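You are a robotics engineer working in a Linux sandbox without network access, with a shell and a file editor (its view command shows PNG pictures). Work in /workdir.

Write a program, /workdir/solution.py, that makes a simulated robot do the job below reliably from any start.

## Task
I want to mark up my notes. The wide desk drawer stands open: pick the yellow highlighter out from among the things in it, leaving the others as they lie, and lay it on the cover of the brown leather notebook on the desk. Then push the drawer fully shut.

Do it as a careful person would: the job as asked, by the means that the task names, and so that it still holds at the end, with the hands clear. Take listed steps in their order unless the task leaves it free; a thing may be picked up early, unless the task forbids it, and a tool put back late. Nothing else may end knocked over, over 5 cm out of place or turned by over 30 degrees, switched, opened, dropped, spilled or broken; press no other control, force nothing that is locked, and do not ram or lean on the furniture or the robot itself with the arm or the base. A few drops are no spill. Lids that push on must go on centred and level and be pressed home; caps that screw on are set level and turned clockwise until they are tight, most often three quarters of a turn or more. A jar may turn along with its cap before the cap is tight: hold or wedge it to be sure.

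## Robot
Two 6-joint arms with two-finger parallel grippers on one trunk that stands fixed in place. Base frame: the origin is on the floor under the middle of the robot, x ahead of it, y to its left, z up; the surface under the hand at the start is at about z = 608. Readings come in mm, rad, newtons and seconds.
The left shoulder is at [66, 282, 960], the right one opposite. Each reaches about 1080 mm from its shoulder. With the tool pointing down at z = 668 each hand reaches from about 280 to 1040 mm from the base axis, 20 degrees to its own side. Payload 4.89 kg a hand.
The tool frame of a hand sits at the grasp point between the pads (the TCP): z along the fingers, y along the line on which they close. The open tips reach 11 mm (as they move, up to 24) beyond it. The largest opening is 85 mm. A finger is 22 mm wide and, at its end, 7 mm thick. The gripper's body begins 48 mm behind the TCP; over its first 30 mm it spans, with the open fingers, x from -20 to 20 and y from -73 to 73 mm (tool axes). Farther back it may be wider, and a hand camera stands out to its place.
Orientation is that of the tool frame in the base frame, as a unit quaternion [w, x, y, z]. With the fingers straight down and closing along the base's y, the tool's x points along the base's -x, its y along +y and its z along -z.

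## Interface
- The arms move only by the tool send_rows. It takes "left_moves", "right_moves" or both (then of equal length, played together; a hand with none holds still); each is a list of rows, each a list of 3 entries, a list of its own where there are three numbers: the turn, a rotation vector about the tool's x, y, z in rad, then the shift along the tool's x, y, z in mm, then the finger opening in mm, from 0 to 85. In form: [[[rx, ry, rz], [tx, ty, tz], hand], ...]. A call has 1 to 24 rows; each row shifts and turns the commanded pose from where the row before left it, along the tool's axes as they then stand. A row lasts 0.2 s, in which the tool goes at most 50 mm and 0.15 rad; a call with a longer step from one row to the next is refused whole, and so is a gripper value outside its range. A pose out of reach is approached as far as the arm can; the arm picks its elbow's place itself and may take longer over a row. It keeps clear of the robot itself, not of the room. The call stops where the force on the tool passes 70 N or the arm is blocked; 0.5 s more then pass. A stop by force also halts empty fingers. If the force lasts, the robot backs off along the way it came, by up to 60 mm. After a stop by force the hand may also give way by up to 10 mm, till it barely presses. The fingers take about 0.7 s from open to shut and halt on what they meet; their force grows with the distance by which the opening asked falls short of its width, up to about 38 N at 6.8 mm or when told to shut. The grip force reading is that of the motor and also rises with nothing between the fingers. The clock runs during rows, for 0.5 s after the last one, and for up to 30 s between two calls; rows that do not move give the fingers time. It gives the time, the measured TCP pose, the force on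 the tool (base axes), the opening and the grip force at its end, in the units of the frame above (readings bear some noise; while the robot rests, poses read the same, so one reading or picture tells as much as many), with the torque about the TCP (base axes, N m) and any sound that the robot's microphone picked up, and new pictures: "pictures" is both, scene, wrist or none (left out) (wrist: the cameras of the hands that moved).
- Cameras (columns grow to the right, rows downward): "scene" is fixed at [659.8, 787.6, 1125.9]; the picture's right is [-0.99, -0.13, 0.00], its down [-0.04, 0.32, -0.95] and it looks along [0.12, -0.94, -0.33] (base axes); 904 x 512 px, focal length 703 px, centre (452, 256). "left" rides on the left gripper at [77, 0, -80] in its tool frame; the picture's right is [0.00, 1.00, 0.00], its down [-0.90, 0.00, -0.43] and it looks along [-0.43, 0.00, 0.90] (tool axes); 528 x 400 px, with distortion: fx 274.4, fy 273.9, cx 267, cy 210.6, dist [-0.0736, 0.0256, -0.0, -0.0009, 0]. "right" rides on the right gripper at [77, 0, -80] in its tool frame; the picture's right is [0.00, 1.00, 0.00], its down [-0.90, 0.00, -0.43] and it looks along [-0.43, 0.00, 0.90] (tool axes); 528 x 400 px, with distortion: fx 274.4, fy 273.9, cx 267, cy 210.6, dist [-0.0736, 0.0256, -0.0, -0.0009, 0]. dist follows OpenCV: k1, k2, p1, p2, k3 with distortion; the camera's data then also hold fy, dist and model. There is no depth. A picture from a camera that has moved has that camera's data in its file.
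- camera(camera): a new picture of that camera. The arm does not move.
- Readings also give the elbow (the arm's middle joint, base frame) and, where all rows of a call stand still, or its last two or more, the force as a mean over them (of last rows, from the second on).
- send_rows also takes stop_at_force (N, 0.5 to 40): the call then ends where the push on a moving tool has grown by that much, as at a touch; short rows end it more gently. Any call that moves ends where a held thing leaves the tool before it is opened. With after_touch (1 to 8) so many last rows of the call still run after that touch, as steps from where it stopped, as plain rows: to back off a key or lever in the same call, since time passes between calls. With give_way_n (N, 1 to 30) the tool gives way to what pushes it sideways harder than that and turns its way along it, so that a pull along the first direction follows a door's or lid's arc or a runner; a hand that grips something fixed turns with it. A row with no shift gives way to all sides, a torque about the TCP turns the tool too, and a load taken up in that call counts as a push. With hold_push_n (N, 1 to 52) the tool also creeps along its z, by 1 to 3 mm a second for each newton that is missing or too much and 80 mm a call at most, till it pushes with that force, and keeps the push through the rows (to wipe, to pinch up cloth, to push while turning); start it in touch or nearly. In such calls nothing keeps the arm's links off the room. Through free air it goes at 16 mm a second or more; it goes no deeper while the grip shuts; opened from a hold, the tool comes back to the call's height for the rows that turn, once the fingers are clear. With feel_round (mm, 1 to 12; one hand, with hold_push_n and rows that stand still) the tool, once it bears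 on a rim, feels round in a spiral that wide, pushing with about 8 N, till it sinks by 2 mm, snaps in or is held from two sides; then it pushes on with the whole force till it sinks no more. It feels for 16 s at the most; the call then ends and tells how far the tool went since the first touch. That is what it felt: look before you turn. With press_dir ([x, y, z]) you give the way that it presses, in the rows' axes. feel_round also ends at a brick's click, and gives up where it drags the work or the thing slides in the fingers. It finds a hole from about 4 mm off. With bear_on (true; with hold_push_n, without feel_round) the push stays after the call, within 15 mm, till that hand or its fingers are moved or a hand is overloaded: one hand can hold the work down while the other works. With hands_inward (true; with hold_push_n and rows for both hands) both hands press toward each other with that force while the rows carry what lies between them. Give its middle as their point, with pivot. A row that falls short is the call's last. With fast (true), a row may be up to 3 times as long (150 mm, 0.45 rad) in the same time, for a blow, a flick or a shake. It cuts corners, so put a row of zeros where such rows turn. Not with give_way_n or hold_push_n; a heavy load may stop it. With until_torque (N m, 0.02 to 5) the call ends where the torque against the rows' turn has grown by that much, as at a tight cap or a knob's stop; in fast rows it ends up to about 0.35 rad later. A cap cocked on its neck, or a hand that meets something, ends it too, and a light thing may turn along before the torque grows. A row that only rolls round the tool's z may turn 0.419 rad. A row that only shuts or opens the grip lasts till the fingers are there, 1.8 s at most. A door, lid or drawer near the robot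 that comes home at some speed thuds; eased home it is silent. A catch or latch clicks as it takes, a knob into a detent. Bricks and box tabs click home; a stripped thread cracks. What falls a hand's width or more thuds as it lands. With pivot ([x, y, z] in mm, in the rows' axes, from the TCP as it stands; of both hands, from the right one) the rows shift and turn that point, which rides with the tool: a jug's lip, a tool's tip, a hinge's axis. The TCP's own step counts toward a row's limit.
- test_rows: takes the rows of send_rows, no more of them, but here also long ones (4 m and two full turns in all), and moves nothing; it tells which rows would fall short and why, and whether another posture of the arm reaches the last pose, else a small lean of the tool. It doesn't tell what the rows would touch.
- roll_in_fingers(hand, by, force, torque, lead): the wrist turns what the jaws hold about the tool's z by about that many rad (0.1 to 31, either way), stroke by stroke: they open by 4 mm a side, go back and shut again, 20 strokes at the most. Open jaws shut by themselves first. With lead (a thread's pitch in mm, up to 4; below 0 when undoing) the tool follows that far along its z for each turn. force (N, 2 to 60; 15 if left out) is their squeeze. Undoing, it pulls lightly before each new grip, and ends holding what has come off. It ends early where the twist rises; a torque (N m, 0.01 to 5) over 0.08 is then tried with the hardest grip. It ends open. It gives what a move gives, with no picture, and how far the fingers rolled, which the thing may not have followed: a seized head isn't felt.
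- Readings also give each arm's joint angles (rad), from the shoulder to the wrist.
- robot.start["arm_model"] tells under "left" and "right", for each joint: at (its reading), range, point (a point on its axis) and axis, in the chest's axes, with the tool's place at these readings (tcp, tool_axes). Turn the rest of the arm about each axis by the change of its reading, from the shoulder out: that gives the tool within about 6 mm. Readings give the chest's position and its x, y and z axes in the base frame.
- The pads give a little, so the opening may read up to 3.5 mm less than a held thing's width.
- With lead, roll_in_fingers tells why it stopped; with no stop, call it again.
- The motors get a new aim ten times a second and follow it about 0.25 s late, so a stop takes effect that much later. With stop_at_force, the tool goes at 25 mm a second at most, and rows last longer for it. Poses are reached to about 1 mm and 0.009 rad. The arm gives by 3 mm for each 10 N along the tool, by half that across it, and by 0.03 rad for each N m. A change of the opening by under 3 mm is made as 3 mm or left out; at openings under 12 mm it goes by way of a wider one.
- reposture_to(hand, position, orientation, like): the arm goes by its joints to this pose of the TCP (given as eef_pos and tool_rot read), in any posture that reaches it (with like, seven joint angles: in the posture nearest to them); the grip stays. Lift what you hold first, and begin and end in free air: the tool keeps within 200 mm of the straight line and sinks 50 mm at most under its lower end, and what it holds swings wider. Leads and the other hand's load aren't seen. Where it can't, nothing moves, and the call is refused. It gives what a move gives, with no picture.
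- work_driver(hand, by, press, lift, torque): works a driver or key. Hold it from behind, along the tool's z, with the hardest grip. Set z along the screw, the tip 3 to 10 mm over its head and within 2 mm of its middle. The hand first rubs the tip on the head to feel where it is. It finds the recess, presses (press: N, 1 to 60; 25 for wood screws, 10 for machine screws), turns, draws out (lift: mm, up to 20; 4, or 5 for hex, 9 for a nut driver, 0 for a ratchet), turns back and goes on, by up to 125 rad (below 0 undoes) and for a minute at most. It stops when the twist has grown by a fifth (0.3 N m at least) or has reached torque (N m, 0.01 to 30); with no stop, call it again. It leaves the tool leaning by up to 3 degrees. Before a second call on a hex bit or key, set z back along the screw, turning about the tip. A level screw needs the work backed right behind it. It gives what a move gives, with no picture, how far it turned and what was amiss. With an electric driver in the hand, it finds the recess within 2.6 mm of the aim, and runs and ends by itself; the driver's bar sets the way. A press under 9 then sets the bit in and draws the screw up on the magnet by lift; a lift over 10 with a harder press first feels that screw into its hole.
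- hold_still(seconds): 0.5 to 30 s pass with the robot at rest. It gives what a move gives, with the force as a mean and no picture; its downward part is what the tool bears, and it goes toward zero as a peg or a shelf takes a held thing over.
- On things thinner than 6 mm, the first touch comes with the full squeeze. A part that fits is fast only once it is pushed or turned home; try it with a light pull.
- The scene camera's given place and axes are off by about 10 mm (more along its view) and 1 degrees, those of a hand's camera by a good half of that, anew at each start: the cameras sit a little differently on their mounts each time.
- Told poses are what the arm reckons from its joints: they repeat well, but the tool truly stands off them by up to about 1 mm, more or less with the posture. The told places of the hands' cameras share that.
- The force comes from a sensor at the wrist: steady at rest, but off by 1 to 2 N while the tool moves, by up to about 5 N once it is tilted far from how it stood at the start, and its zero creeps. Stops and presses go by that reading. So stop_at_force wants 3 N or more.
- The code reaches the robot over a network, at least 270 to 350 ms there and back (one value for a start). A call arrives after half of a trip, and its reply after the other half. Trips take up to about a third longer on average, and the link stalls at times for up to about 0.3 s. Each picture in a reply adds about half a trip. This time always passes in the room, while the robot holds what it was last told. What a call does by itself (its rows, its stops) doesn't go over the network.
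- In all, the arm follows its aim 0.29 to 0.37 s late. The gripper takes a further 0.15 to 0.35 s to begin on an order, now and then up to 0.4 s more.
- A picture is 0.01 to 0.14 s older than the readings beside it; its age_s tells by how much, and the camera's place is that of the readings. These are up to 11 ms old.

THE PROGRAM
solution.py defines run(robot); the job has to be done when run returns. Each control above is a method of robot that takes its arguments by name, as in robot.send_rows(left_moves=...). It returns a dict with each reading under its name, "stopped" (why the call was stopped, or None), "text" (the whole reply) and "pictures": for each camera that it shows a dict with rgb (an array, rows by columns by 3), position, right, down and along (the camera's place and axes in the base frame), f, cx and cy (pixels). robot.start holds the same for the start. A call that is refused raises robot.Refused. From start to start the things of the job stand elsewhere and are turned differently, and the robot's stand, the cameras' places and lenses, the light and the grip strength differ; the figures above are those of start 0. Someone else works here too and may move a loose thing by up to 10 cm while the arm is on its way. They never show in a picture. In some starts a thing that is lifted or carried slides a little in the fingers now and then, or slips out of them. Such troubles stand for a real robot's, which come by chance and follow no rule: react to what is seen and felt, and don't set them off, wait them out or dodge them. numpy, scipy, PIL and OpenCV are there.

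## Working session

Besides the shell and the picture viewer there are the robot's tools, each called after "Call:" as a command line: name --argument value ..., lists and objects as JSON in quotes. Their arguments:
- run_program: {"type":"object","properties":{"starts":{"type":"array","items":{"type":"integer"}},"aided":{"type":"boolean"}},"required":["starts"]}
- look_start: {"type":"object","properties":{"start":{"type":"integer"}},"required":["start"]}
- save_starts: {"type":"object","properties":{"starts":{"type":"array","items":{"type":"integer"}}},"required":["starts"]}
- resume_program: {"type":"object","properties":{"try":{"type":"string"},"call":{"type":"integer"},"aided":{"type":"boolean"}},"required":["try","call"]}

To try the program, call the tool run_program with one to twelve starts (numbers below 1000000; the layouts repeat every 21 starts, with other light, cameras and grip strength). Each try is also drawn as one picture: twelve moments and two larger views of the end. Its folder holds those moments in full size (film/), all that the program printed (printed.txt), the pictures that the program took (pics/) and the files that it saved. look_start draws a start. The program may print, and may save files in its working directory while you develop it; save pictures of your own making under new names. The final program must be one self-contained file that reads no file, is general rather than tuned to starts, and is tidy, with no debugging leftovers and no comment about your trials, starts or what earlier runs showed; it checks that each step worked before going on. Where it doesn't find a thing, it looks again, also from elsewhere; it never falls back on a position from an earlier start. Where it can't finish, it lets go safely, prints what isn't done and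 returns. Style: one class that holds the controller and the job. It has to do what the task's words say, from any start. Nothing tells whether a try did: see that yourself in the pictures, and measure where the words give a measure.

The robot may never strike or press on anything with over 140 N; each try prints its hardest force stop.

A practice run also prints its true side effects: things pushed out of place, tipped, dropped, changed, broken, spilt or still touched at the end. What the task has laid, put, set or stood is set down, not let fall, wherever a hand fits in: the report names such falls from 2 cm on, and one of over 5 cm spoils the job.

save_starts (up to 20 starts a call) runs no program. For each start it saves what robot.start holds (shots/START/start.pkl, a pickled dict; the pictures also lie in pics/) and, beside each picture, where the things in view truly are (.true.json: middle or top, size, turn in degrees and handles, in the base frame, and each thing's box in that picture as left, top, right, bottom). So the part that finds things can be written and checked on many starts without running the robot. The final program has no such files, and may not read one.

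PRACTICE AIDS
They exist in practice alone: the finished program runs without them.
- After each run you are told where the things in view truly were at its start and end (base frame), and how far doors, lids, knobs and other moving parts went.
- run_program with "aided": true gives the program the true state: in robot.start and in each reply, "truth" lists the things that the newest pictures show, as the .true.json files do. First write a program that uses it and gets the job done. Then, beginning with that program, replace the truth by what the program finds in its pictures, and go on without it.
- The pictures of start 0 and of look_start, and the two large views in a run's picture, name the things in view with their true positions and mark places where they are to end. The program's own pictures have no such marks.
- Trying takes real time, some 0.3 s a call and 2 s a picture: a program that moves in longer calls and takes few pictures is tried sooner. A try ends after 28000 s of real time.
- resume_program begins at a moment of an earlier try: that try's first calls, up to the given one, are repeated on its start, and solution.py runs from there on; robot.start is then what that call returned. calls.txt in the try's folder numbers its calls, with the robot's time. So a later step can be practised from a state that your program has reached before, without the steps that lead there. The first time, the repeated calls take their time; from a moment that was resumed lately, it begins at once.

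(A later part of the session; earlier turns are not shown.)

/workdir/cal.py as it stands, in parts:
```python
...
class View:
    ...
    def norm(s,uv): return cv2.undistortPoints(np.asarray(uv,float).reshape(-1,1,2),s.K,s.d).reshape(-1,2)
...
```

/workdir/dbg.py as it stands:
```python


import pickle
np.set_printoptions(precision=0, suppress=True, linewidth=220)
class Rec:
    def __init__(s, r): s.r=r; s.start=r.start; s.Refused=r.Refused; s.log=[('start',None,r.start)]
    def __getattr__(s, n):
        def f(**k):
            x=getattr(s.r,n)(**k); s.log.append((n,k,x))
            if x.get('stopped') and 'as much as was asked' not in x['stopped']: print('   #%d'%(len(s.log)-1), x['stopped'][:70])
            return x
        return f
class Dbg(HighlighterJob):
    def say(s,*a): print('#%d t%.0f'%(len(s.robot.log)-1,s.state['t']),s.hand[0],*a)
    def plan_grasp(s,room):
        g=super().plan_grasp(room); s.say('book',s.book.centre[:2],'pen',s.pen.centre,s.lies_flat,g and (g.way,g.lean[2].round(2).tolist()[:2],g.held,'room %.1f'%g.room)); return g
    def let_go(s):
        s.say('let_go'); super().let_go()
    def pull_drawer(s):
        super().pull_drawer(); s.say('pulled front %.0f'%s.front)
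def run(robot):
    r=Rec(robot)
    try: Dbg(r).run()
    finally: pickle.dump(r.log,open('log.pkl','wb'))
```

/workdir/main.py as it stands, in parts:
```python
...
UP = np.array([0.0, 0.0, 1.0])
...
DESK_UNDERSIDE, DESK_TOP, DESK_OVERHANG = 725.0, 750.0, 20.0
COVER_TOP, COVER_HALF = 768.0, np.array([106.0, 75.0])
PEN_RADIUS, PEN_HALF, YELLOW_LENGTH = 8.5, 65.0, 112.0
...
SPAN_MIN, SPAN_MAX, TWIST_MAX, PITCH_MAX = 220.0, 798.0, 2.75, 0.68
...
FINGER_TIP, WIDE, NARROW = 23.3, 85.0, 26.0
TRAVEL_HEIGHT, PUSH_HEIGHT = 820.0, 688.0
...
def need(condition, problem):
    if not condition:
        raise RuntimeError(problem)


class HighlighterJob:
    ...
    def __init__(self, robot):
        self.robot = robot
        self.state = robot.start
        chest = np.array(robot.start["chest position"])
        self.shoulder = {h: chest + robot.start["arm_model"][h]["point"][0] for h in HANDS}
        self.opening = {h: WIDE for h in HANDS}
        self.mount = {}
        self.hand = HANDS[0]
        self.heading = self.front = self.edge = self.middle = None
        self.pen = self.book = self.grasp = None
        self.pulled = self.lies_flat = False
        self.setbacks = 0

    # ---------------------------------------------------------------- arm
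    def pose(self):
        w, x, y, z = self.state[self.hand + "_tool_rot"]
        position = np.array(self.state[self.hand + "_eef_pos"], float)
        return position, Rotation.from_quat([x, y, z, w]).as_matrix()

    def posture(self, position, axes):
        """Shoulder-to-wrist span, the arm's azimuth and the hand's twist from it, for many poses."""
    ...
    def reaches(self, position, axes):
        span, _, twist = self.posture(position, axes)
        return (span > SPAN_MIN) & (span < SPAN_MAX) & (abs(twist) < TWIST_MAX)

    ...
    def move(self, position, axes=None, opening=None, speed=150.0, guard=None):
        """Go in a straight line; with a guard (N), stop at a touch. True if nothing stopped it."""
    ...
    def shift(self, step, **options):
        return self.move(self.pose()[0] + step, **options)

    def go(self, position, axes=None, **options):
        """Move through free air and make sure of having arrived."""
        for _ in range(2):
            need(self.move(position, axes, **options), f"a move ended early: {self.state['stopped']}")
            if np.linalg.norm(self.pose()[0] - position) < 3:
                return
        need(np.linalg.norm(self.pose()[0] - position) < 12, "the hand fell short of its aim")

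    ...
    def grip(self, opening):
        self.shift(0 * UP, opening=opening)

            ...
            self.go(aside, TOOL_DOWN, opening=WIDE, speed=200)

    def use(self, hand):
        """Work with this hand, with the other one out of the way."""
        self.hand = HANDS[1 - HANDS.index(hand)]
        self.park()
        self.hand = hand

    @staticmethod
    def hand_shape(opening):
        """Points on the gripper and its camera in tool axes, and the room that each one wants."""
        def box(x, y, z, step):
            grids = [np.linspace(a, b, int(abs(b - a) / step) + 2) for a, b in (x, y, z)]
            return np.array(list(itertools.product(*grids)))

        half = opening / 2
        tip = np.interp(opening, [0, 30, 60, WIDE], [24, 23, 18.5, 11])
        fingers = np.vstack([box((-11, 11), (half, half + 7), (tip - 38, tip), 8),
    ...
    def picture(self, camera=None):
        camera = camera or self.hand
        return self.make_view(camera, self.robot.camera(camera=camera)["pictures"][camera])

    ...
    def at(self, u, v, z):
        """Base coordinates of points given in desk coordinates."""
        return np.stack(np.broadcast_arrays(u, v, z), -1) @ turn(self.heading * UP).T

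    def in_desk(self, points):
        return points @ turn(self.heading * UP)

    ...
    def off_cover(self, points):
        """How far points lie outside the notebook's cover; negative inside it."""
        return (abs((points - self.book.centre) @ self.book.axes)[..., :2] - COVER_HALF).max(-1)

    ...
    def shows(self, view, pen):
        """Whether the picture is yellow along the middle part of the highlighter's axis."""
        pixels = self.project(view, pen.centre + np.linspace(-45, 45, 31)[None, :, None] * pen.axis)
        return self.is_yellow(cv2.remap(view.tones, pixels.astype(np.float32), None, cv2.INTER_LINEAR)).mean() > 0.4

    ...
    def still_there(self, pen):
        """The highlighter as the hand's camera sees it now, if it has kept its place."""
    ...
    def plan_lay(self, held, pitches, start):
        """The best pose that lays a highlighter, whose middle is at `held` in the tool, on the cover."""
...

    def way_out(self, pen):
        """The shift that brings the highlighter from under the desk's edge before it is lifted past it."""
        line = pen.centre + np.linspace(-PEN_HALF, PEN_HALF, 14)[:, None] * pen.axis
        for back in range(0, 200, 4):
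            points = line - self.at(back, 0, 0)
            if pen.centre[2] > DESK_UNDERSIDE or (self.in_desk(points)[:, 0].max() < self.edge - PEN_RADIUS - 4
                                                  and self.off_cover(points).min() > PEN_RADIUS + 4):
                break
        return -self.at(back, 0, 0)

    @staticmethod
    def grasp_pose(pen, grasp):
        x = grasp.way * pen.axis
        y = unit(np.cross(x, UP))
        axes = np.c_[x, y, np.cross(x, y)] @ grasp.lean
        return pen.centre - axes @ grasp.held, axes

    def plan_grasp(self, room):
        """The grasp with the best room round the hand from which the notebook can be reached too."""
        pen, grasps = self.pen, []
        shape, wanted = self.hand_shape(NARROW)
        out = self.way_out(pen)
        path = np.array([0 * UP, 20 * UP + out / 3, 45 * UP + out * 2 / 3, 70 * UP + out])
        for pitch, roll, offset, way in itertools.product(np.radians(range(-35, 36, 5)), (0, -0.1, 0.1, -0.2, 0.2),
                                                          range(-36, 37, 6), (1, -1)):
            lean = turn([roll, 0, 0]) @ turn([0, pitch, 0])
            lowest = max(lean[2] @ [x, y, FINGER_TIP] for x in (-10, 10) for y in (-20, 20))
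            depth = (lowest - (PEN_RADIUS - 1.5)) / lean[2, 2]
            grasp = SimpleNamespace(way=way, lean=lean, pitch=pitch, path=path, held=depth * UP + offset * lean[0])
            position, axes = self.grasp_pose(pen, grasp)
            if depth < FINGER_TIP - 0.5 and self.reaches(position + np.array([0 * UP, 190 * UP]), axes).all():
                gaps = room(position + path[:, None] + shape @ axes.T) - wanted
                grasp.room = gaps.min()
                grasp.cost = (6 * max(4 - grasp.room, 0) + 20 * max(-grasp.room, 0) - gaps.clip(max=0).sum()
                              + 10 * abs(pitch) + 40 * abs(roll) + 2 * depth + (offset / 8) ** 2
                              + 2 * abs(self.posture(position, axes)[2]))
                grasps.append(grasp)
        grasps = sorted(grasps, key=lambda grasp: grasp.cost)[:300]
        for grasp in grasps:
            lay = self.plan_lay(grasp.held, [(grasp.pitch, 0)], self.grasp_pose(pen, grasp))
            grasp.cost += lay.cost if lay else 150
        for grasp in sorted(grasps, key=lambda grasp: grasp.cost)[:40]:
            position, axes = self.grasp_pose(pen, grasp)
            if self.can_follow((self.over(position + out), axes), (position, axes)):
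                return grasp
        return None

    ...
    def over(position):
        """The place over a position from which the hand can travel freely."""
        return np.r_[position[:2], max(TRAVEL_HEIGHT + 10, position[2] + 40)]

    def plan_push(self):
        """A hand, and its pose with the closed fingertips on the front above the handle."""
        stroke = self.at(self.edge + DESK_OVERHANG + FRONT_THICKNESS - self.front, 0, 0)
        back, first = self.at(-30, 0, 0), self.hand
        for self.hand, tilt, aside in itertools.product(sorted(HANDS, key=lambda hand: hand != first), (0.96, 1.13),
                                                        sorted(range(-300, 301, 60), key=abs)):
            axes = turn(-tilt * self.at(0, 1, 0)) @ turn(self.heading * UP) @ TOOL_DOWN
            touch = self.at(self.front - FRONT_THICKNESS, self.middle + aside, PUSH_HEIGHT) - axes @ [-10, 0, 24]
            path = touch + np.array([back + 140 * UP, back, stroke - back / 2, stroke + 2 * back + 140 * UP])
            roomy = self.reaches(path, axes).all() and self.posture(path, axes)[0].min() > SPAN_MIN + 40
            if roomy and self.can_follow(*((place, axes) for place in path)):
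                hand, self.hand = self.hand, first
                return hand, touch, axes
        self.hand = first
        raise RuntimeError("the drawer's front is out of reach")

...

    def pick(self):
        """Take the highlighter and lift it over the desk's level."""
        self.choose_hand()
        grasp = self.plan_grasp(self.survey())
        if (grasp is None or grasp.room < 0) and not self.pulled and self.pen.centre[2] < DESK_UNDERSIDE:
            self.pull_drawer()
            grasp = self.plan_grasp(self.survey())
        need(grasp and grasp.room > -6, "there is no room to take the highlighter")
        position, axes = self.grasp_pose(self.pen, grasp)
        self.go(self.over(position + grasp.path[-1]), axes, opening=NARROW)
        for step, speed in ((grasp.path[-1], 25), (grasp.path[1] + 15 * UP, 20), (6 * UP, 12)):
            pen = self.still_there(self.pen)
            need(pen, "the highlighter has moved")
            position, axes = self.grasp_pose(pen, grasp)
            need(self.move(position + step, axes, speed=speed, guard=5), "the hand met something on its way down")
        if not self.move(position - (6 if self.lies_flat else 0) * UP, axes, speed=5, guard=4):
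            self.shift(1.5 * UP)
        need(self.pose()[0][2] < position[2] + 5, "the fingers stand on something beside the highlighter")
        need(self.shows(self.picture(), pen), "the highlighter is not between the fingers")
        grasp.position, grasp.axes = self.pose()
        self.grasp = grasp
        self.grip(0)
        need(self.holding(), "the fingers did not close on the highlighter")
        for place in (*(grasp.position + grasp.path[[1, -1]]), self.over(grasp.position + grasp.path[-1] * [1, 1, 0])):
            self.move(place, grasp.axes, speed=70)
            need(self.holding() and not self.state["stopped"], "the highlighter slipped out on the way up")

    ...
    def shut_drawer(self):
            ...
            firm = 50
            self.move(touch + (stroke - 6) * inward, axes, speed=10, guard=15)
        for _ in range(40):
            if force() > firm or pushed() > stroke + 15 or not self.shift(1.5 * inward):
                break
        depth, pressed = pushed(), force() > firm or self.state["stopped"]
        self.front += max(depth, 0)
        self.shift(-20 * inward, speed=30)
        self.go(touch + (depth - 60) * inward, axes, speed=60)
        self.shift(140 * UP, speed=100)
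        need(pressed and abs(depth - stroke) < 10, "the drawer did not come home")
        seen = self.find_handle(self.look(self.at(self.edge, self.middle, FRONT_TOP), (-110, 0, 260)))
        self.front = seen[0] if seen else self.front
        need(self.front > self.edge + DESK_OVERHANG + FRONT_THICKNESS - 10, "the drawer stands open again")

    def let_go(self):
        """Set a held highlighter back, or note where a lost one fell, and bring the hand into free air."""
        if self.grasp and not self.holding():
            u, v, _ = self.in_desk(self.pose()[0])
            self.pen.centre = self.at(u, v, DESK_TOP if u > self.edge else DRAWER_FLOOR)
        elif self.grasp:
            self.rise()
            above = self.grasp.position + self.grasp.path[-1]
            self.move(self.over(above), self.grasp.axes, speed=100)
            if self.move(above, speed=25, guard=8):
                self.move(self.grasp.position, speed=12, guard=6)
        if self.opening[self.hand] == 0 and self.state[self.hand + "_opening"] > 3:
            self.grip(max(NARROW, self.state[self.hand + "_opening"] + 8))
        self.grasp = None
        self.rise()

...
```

Call:
run_program --starts '[9,11,6,21,24,30]'

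```text
start 9: the program ran to its end; ended at 151 s after 84 calls; force stops 0; side effects: none; picture: runs/009_start9/film.png
truly, at the start (base frame, mm): highlighter middle [883.0, -3.0, 616.0], turned -178.0 degrees; leather notebook middle [1040.0, 193.0, 758.0], turned -49.0 degrees; wide desk drawer middle [851.0, -30.0, 636.0], slid to 260.0 (shut 0.0, open 340.0); wide desk drawer key middle [705.0, -464.0, 685.0], turned to -0.0 degrees (shut 0.0, open 90.0); stapler arm middle [831.0, 230.0, 649.0], turned to -0.0 degrees (shut 0.0, open 9.0); glue stick middle [783.0, -233.0, 620.0], turned -75.0 degrees; calculator middle [830.0, 370.0, 618.0], turned -83.0 degrees; hole punch lever middle [800.0, 102.0, 666.0], turned to -0.0 degrees (shut 0.0, open 16.0); stapler middle [830.0, 230.0, 624.0], turned -9.0 degrees; marker pen middle [830.0, -167.0, 616.0], turned 93.0 degrees
truly, at the end (base frame, mm): highlighter middle [1047.0, 197.0, 777.0], turned 170.0 degrees; leather notebook middle [1040.0, 193.0, 758.0], turned -49.0 degrees; wide desk drawer middle [1111.0, -30.0, 636.0], slid to -0.0 (shut 0.0, open 340.0); notebook cover middle [1042.0, 191.0, 767.0], turned to -0.0 degrees (shut 0.0, open 170.0); laptop lid middle [1321.0, 137.0, 765.0], turned to -0.0 degrees (shut 0.0, open 110.0); laptop middle [1321.0, 137.0, 756.0], turned -87.0 degrees
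truly, parts that move: wide desk drawer slides from 0 (shut) to 340 (open) mm: 260 at the start, -0 to 260 on the way, -0 at the end; wide desk drawer key turns from 0 (shut) to 90 (open) degrees: -0 at the start, -0 to -0 on the way, -0 at the end; stapler arm turns from 0 (shut) to 9 (open) degrees: -0 at the start, -0 to -0 on the way, -0 at the end; hole punch lever turns from 0 (shut) to 16 (open) degrees: -0 at the start, -0 to -0 on the way, -0 at the end; notebook cover turns from 0 (shut) to 170 (open) degrees: -0 at the start, -0 to -0 on the way, -0 at the end; laptop lid turns from 0 (shut) to 110 (open) degrees: -0 at the start, -0 to -0 on the way, -0 at the end
#27 t31 l book [1040.  194.] pen [880.  -3. 616.] True (1, [0.5, 0.0], array([10.,  0., 15.]), 'room 7.1')
Done: the highlighter lies on the notebook and the drawer is shut.

start 11: the program ran to its end; ended at 146 s after 84 calls; force stops 0; side effects: none; picture: runs/009_start11/film.png
truly, at the start (base frame, mm): highlighter middle [516.0, 516.0, 617.0], turned 54.0 degrees; leather notebook middle [761.0, 520.0, 758.0], turned 36.0 degrees; wide desk drawer middle [552.0, 510.0, 636.0], slid to 260.0 (shut 0.0, open 340.0); wide desk drawer key middle [756.0, 100.0, 685.0], turned to -0.0 degrees (shut 0.0, open 90.0); hole punch lever middle [423.0, 567.0, 666.0], turned to -0.0 degrees (shut 0.0, open 16.0); stapler arm middle [355.0, 680.0, 649.0], turned to -0.0 degrees (shut 0.0, open 9.0); hole punch middle [431.0, 573.0, 627.0], turned -57.0 degrees; stapler middle [354.0, 679.0, 624.0], turned 36.0 degrees; marker pen middle [554.0, 479.0, 616.0], turned 131.0 degrees; marker cap middle [590.0, 511.0, 616.0], turned 131.0 degrees; notebook cover middle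 [763.0, 521.0, 767.0], turned to -0.0 degrees (shut 0.0, open 170.0); glue stick middle [648.0, 319.0, 620.0], turned -30.0 degrees; pen middle [544.0, 686.0, 613.0], turned -31.0 degrees
truly, at the end (base frame, mm): highlighter middle [757.0, 517.0, 777.0], turned 40.0 degrees; leather notebook middle [761.0, 520.0, 758.0], turned 36.0 degrees; wide desk drawer middle [735.0, 694.0, 636.0], slid to -0.0 (shut 0.0, open 340.0); notebook cover middle [763.0, 521.0, 767.0], turned to -0.0 degrees (shut 0.0, open 170.0); memory stick middle [1031.0, 588.0, 754.0], turned 25.0 degrees; eraser middle [1025.0, 663.0, 755.0], turned -37.0 degrees; wide desk drawer key middle [940.0, 283.0, 685.0], turned to -0.0 degrees (shut 0.0, open 90.0)
truly, parts that move: wide desk drawer slides from 0 (shut) to 340 (open) mm: 260 at the start, -0 to 260 on the way, -0 at the end; wide desk drawer key turns from 0 (shut) to 90 (open) degrees: -0 at the start, -0 to -0 on the way, -0 at the end; hole punch lever turns from 0 (shut) to 16 (open) degrees: -0 at the start, -0 to -0 on the way, -0 at the end; stapler arm turns from 0 (shut) to 9 (open) degrees: -0 at the start, -0 to -0 on the way, -0 at the end; notebook cover turns from 0 (shut) to 170 (open) degrees: -0 at the start, -0 to -0 on the way, -0 at the end
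#27 t30 l book [759. 519.] pen [517. 520. 616.] True (-1, [-0.09, 0.0], array([12.,  0., 18.]), 'room 4.1')
Done: the highlighter lies on the notebook and the drawer is shut.

start 6: the program ran to its end; ended at 199 s after 121 calls; force stops 0; side effects: none; picture: runs/009_start6/film.png
truly, at the start (base frame, mm): highlighter middle [730.0, 0.0, 617.0], turned 9.0 degrees; leather notebook middle [925.0, -75.0, 758.0], turned 154.0 degrees; wide desk drawer middle [751.0, -30.0, 636.0], slid to 260.0 (shut 0.0, open 340.0); wide desk drawer key middle [605.0, -464.0, 685.0], turned to -0.0 degrees (shut 0.0, open 90.0); glue stick middle [683.0, -233.0, 620.0], turned -75.0 degrees; hole punch lever middle [700.0, 102.0, 666.0], turned to -0.0 degrees (shut 0.0, open 16.0); index card middle [740.0, -330.0, 609.0], turned -118.0 degrees; marker pen middle [730.0, -167.0, 616.0], turned 93.0 degrees; stapler arm middle [731.0, 230.0, 649.0], turned to -0.0 degrees (shut 0.0, open 9.0)
truly, at the end (base frame, mm): highlighter middle [915.0, -73.0, 777.0], turned 0.0 degrees; leather notebook middle [925.0, -75.0, 758.0], turned 154.0 degrees; wide desk drawer middle [1011.0, -30.0, 636.0], slid to -0.0 (shut 0.0, open 340.0); notebook cover middle [923.0, -74.0, 767.0], turned to -0.0 degrees (shut 0.0, open 170.0); hole punch lever middle [960.0, 102.0, 666.0], turned to -0.0 degrees (shut 0.0, open 16.0); marker pen middle [990.0, -53.0, 617.0], turned 86.0 degrees; marker pen middle [990.0, -167.0, 617.0], turned 93.0 degrees; pencil middle [1000.0, -110.0, 612.0], turned 8.0 degrees; glue stick middle [943.0, -233.0, 621.0], turned -75.0 degrees; marker cap middle [1039.0, -56.0, 617.0], turned 86.0 degrees; hole punch middle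 [970.0, 100.0, 627.0], turned -102.0 degrees; marker cap middle [1039.0, -165.0, 617.0], turned 93.0 degrees; memory stick middle [1145.0, -314.0, 754.0], turned -20.0 degrees; eraser middle [1193.0, -256.0, 755.0], turned -82.0 degrees
truly, parts that move: wide desk drawer slides from 0 (shut) to 340 (open) mm: 260 at the start, -0 to 260 on the way, -0 at the end; wide desk drawer key turns from 0 (shut) to 90 (open) degrees: -0 at the start, -0 to -0 on the way, -0 at the end; hole punch lever turns from 0 (shut) to 16 (open) degrees: -0 at the start, -0 to -0 on the way, -0 at the end; stapler arm turns from 0 (shut) to 9 (open) degrees: -0 at the start, -0 to -0 on the way, -0 at the end; notebook cover turns from 0 (shut) to 170 (open) degrees: -0 at the start, -0 to -0 on the way, -0 at the end
#27 t30 r book [922. -74.] pen [735.   1. 616.] True (1, [-0.26, 0.0], array([-6.,  0., 17.]), 'room 4.4')
Setback: the highlighter has moved.
#34 t54 r let_go
#64 t85 r book [922. -74.] pen [760. -12. 616.] True (1, [0.34, 0.0], array([17.,  0., 13.]), 'room 4.6')
Done: the highlighter lies on the notebook and the drawer is shut.

start 21: the program ran to its end; ended at 148 s after 83 calls; force stops 0; side effects: none; picture: runs/009_start21/film.png
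truly, at the start (base frame, mm): highlighter middle [830.0, 0.0, 617.0], turned 9.0 degrees; leather notebook middle [1018.0, 134.0, 758.0], turned -100.0 degrees; wide desk drawer middle [851.0, -30.0, 636.0], slid to 260.0 (shut 0.0, open 340.0); stapler arm middle [831.0, 230.0, 649.0], turned to -0.0 degrees (shut 0.0, open 9.0); hole punch lever middle [800.0, 102.0, 666.0], turned to -0.0 degrees (shut 0.0, open 16.0); stapler middle [830.0, 230.0, 624.0], turned -9.0 degrees; calculator middle [830.0, 370.0, 618.0], turned -83.0 degrees; notebook cover middle [1018.0, 132.0, 767.0], turned to -0.0 degrees (shut 0.0, open 170.0); hole punch middle [810.0, 100.0, 627.0], turned -102.0 degrees; wide desk drawer key middle [705.0, -464.0, 685.0], turned to -0.0 degrees (shut 0.0, open 90.0); glue stick middle [783.0, -233.0, 620.0], turned -75.0 degrees
truly, at the end (base frame, mm): highlighter middle [1008.0, 142.0, 777.0], turned 20.0 degrees; leather notebook middle [1018.0, 134.0, 758.0], turned -100.0 degrees; wide desk drawer middle [1111.0, -30.0, 636.0], slid to -0.0 (shut 0.0, open 340.0); notebook cover middle [1018.0, 132.0, 767.0], turned to -0.0 degrees (shut 0.0, open 170.0)
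truly, parts that move: wide desk drawer slides from 0 (shut) to 340 (open) mm: 260 at the start, -0 to 260 on the way, -0 at the end; stapler arm turns from 0 (shut) to 9 (open) degrees: -0 at the start, -0 to -0 on the way, -0 at the end; hole punch lever turns from 0 (shut) to 16 (open) degrees: -0 at the start, -0 to -0 on the way, -0 at the end; notebook cover turns from 0 (shut) to 170 (open) degrees: -0 at the start, -0 to -0 on the way, -0 at the end; wide desk drawer key turns from 0 (shut) to 90 (open) degrees: -0 at the start, -0 to -0 on the way, -0 at the end; laptop lid turns from 0 (shut) to 110 (open) degrees: -0 at the start, -0 to -0 on the way, -0 at the end
#27 t28 l book [1018.  134.] pen [834.   0. 616.] True (-1, [-0.42, 0.1], array([ 5.,  0., 25.]), 'room 2.8')
Done: the highlighter lies on the notebook and the drawer is shut.

start 24: the program ran to its end; ended at 204 s after 117 calls; force stops 0; side effects: none; picture: runs/009_start24/film.png
truly, at the start (base frame, mm): highlighter middle [532.0, 601.0, 616.0], turned -47.0 degrees; leather notebook middle [746.0, 602.0, 758.0], turned 61.0 degrees; wide desk drawer middle [587.0, 475.0, 636.0], slid to 260.0 (shut 0.0, open 340.0); hole punch lever middle [458.0, 532.0, 666.0], turned to -0.0 degrees (shut 0.0, open 16.0); stapler arm middle [390.0, 644.0, 649.0], turned to -0.0 degrees (shut 0.0, open 9.0); hole punch middle [467.0, 537.0, 627.0], turned -57.0 degrees; stapler middle [389.0, 643.0, 624.0], turned 36.0 degrees; notebook cover middle [747.0, 603.0, 767.0], turned to -0.0 degrees (shut 0.0, open 170.0); pen middle [580.0, 651.0, 613.0], turned -31.0 degrees; calculator middle [290.0, 742.0, 618.0], turned -38.0 degrees
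truly, at the end (base frame, mm): highlighter middle [742.0, 603.0, 777.0], turned -60.0 degrees; leather notebook middle [746.0, 602.0, 758.0], turned 61.0 degrees; wide desk drawer middle [771.0, 658.0, 636.0], slid to -0.0 (shut 0.0, open 340.0); notebook cover middle [747.0, 603.0, 767.0], turned to -0.0 degrees (shut 0.0, open 170.0); memory stick middle [1067.0, 553.0, 754.0], turned 25.0 degrees; laptop lid middle [801.0, 925.0, 765.0], turned to -0.0 degrees (shut 0.0, open 110.0); laptop middle [801.0, 925.0, 756.0], turned -42.0 degrees
truly, parts that move: wide desk drawer slides from 0 (shut) to 340 (open) mm: 260 at the start, -0 to 332.9 on the way, -0 at the end; hole punch lever turns from 0 (shut) to 16 (open) degrees: -0 at the start, -0 to -0 on the way, -0 at the end; stapler arm turns from 0 (shut) to 9 (open) degrees: -0 at the start, -0 to -0 on the way, -0 at the end; notebook cover turns from 0 (shut) to 170 (open) degrees: -0 at the start, -0 to -0 on the way, -0 at the end; laptop lid turns from 0 (shut) to 110 (open) degrees: -0 at the start, -0 to -0 on the way, -0 at the end; wide desk drawer key turns from 0 (shut) to 90 (open) degrees: -0 at the start, -0 to -0 on the way, -0 at the end
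#27 t30 l book [744. 603.] pen [534. 598. 616.] True (1, [-0.17, -0.2], array([ 6.,  0., 23.]), 'room -5.0')
#33 t59 l pulled front 536
#58 t83 l book [744. 603.] pen [482. 547. 616.] True (1, [0.0, 0.0], array([-6.,  0., 16.]), 'room 3.7')
Done: the highlighter lies on the notebook and the drawer is shut.

start 30: the program ran to its end; ended at 150 s after 84 calls; force stops 0; side effects: none; picture: runs/009_start30/film.png
truly, at the start (base frame, mm): highlighter middle [883.0, -3.0, 616.0], turned -178.0 degrees; leather notebook middle [1040.0, 193.0, 758.0], turned -49.0 degrees; wide desk drawer middle [851.0, -30.0, 636.0], slid to 260.0 (shut 0.0, open 340.0); glue stick middle [783.0, -233.0, 620.0], turned -75.0 degrees; marker pen middle [830.0, -167.0, 616.0], turned 93.0 degrees; wide desk drawer key middle [705.0, -464.0, 685.0], turned to -0.0 degrees (shut 0.0, open 90.0); pencil middle [840.0, -110.0, 612.0], turned 8.0 degrees; marker pen middle [830.0, -53.0, 616.0], turned 86.0 degrees; stapler arm middle [831.0, 230.0, 649.0], turned to -0.0 degrees (shut 0.0, open 9.0); marker cap middle [879.0, -165.0, 616.0], turned 93.0 degrees; index card middle [840.0, -330.0, 609.0], turned -118.0 degrees; hole punch lever middle [800.0, 102.0, 666.0], turned to -0.0 degrees (shut 0.0, open 16.0); marker cap middle [879.0, -56.0, 616.0], turned 86.0 degrees; notebook cover middle [1042.0, 191.0, 767.0], turned to -0.0 degrees (shut 0.0, open 170.0); calculator middle [830.0, 370.0, 618.0], turned -83.0 degrees; stapler middle [830.0, 230.0, 624.0], turned -9.0 degrees
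truly, at the end (base frame, mm): highlighter middle [1042.0, 197.0, 777.0], turned 170.0 degrees; leather notebook middle [1040.0, 193.0, 758.0], turned -49.0 degrees; wide desk drawer middle [1111.0, -30.0, 636.0], slid to -0.0 (shut 0.0, open 340.0); notebook cover middle [1042.0, 191.0, 767.0], turned to -0.0 degrees (shut 0.0, open 170.0); laptop lid middle [1321.0, 137.0, 765.0], turned to -0.0 degrees (shut 0.0, open 110.0); laptop middle [1321.0, 137.0, 756.0], turned -87.0 degrees
truly, parts that move: wide desk drawer slides from 0 (shut) to 340 (open) mm: 260 at the start, -0 to 260 on the way, -0 at the end; wide desk drawer key turns from 0 (shut) to 90 (open) degrees: -0 at the start, -0 to -0 on the way, -0 at the end; stapler arm turns from 0 (shut) to 9 (open) degrees: -0 at the start, -0 to -0 on the way, -0 at the end; hole punch lever turns from 0 (shut) to 16 (open) degrees: -0 at the start, -0 to -0 on the way, -0 at the end; notebook cover turns from 0 (shut) to 170 (open) degrees: -0 at the start, -0 to -0 on the way, -0 at the end; laptop lid turns from 0 (shut) to 110 (open) degrees: -0 at the start, -0 to -0 on the way, -0 at the end
#27 t31 l book [1037.  193.] pen [878.  -3. 616.] True (1, [0.42, 0.0], array([ 0.,  0., 20.]), 'room 6.2')
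Done: the highlighter lies on the notebook and the drawer is shut.
```

```bash
cd /workdir && cp main.py main_v2.py && python3 - <<'EOF'
s=open('main.py').read()
def between(a,b,new):
    global s
    i=s.index(a); j=s.index(b,i); s=s[:i]+new+s[j:]
def rep(a,b):
    global s
    assert s.count(a)==1,(s.count(a),a); s=s.replace(a,b)
rep("        self.setbacks = 0\n","        self.setbacks, self.blocked = 0, []\n")
between("    def way_out(self","    @staticmethod\n    def grasp_pose",'''    def way_out(self, pen):
        """Steps from the grasp: up over the other things, then out from under the desk's edge."""
        if pen.centre[2] > DESK_UNDERSIDE:
            return np.array([20 * UP, 30 * UP])
        line = pen.centre + np.linspace(-PEN_HALF, PEN_HALF, 14)[:, None] * pen.axis
        for back in range(0, 200, 4):
            points = line - self.at(back, 0, 0)
            if min(self.edge - self.in_desk(points)[:, 0].max(), self.off_cover(points).min()) > PEN_RADIUS + 6:
                break
        lift = max(DESK_UNDERSIDE - 24 - line[:, 2].max(), 0)
        return np.array([lift * UP, self.at(-back, 0, lift)])

''')
rep('''        out = self.way_out(pen)
        path = np.array([0 * UP, 20 * UP + out / 3, 45 * UP + out * 2 / 3, 70 * UP + out])
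''','''        out = self.way_out(pen)
        path = np.array([0 * UP, out.mean(0), out[1]])
''')
rep("pitch=pitch, path=path, held=","pitch=pitch, out=out, held=")
rep('''                              + 2 * abs(self.posture(position, axes)[2]))
''','''                              + 2 * abs(self.posture(position, axes)[2])
                              + 40 * sum(np.linalg.norm(position - place) < 11 for place in self.blocked))
''')
rep("(self.over(position + out), axes), (position, axes))","(self.over(position), axes), (position, axes))")
between("        self.go(self.over(position + grasp.path[-1])","        need(self.shows(self.picture()",'''        self.go(self.over(position), axes, opening=NARROW)
        self.descend(grasp)
''')
rep('''        need(self.shows(self.picture(), pen), "the highlighter is not between the fingers")
''','''        need(self.shows(self.picture(), self.pen), "the highlighter is not between the fingers")
''')
rep("    def pick(self):",'''    def descend(self, grasp):
        """Lower the open fingers round the highlighter, looking at it on the way and feeling for the floor."""
        for height, speed in ((70, 25), (35, 20), (6, 12)):
            pen = self.still_there(self.pen)
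            need(pen, "the highlighter has moved")
            position, axes = self.grasp_pose(pen, grasp)
            if not self.move(position + height * UP, axes, speed=speed, guard=5):
                break
        else:
            if not self.move(position - (6 if self.lies_flat else 0) * UP, axes, speed=5, guard=4):
                self.shift(1.5 * UP)
        if self.pose()[0][2] > position[2] + 4:
            self.blocked.append(position)
            raise RuntimeError("the hand met something on its way down")

    def pick(self):''')
rep("        for place in (*(grasp.position + grasp.path[[1, -1]]), self.over(grasp.position + grasp.path[-1] * [1, 1, 0])):\n",
    "        for place in (*(grasp.position + grasp.out), self.over(grasp.position + grasp.out[1])):\n")
rep("max(TRAVEL_HEIGHT + 10, position[2] + 40)","max(TRAVEL_HEIGHT + 10, position[2] + 5)")
rep("        self.go(self.over(position), axes, opening=NARROW)\n","        self.go(self.over(position + 70 * UP), axes, opening=NARROW)\n")
between("            above = self.grasp.position + self.grasp.path[-1]","        if self.opening[self.hand] == 0 and",'''            inner, outer = self.grasp.position + self.grasp.out
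            self.move(self.over(outer), self.grasp.axes, speed=100)
            if all(self.move(place, speed=25, guard=8) for place in (outer, inner)):
                self.move(self.grasp.position, speed=12, guard=6)
''')
between("            path = touch + np.array([back + 140","            if roomy and",'''            path = touch + np.array([back + 140 * UP, back, stroke - back / 2, stroke + 4 * back + 140 * UP])
            home = path[2] + self.hand_shape(0)[0] @ axes.T
            near_book = np.vstack([home[abs(home[:, 2] - COVER_TOP) < 30], home + path[3] - path[2]])
            roomy = (self.reaches(path, axes).all() and self.posture(path, axes)[0].min() > SPAN_MIN + 40
                     and self.off_cover(near_book).min() > 0)
''')
rep("self.go(touch + (depth - 60) * inward, axes, speed=60)","self.go(touch + (depth - 120) * inward, axes, speed=80)")
open('main.py','w').write(s)
EOF
sed -n '/def descend/,/def check_hold/p' main.py
cat > drop.py <<'EOF'


class Drop(Dbg):
    dropped=False
    def hover(s):
        if not s.dropped:
            s.dropped=True
            rng=np.random.default_rng(int(abs(s.robot.start['left_eef_pos'][0]*10+s.robot.start['pictures']['scene']['rgb'].sum()))%100000)
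            lay=s.plan_lay(s.grasp.held,[(s.grasp.pitch,0)],s.pose())
            f=rng.choice([0.1,0.2,0.3,0.4,0.5,0.6,0.8]); p,a=s.pose()
            rows=s.rows((p,a),(lay.position+38*UP,lay.axes),8,0.05); n=int(len(rows)*f)
            for i in range(0,n,24): s.state=s.robot.send_rows(**{s.hand+'_moves':rows[i:min(i+24,n)]})
            s.say('DROP',f,s.pose()[0]); s.grip(30); s.grip(0)
        return super().hover()
def run(robot):
    r=Rec(robot)
    try: Drop(r).run()
    finally: pickle.dump(r.log,open('log.pkl','wb'))
EOF
cat main.py dbg.py drop.py > solution.py; python3 -c "import solution"
```

```text
    def descend(self, grasp):
        """Lower the open fingers round the highlighter, looking at it on the way and feeling for the floor."""
        for height, speed in ((70, 25), (35, 20), (6, 12)):
            pen = self.still_there(self.pen)
            need(pen, "the highlighter has moved")
            position, axes = self.grasp_pose(pen, grasp)
            if not self.move(position + height * UP, axes, speed=speed, guard=5):
                break
        else:
            if not self.move(position - (6 if self.lies_flat else 0) * UP, axes, speed=5, guard=4):
                self.shift(1.5 * UP)
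        if self.pose()[0][2] > position[2] + 4:
            self.blocked.append(position)
            raise RuntimeError("the hand met something on its way down")

    def pick(self):
        """Take the highlighter and lift it over the desk's level."""
        self.choose_hand()
        grasp = self.plan_grasp(self.survey())
        if (grasp is None or grasp.room < 0) and not self.pulled and self.pen.centre[2] < DESK_UNDERSIDE:
            self.pull_drawer()
            grasp = self.plan_grasp(self.survey())
        need(grasp and grasp.room > -6, "there is no room to take the highlighter")
        position, axes = self.grasp_pose(self.pen, grasp)
        self.go(self.over(position + 70 * UP), axes, opening=NARROW)
        self.descend(grasp)
        need(self.shows(self.picture(), self.pen), "the highlighter is not between the fingers")
        grasp.position, grasp.axes = self.pose()
        self.grasp = grasp
        self.grip(0)
        need(self.holding(), "the fingers did not close on the highlighter")
        for place in (*(grasp.position + grasp.out), self.over(grasp.position + grasp.out[1])):
            self.move(place, grasp.axes, speed=70)
            need(self.holding() and not self.state["stopped"], "the highlighter slipped out on the way up")

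    def check_hold(self):
```

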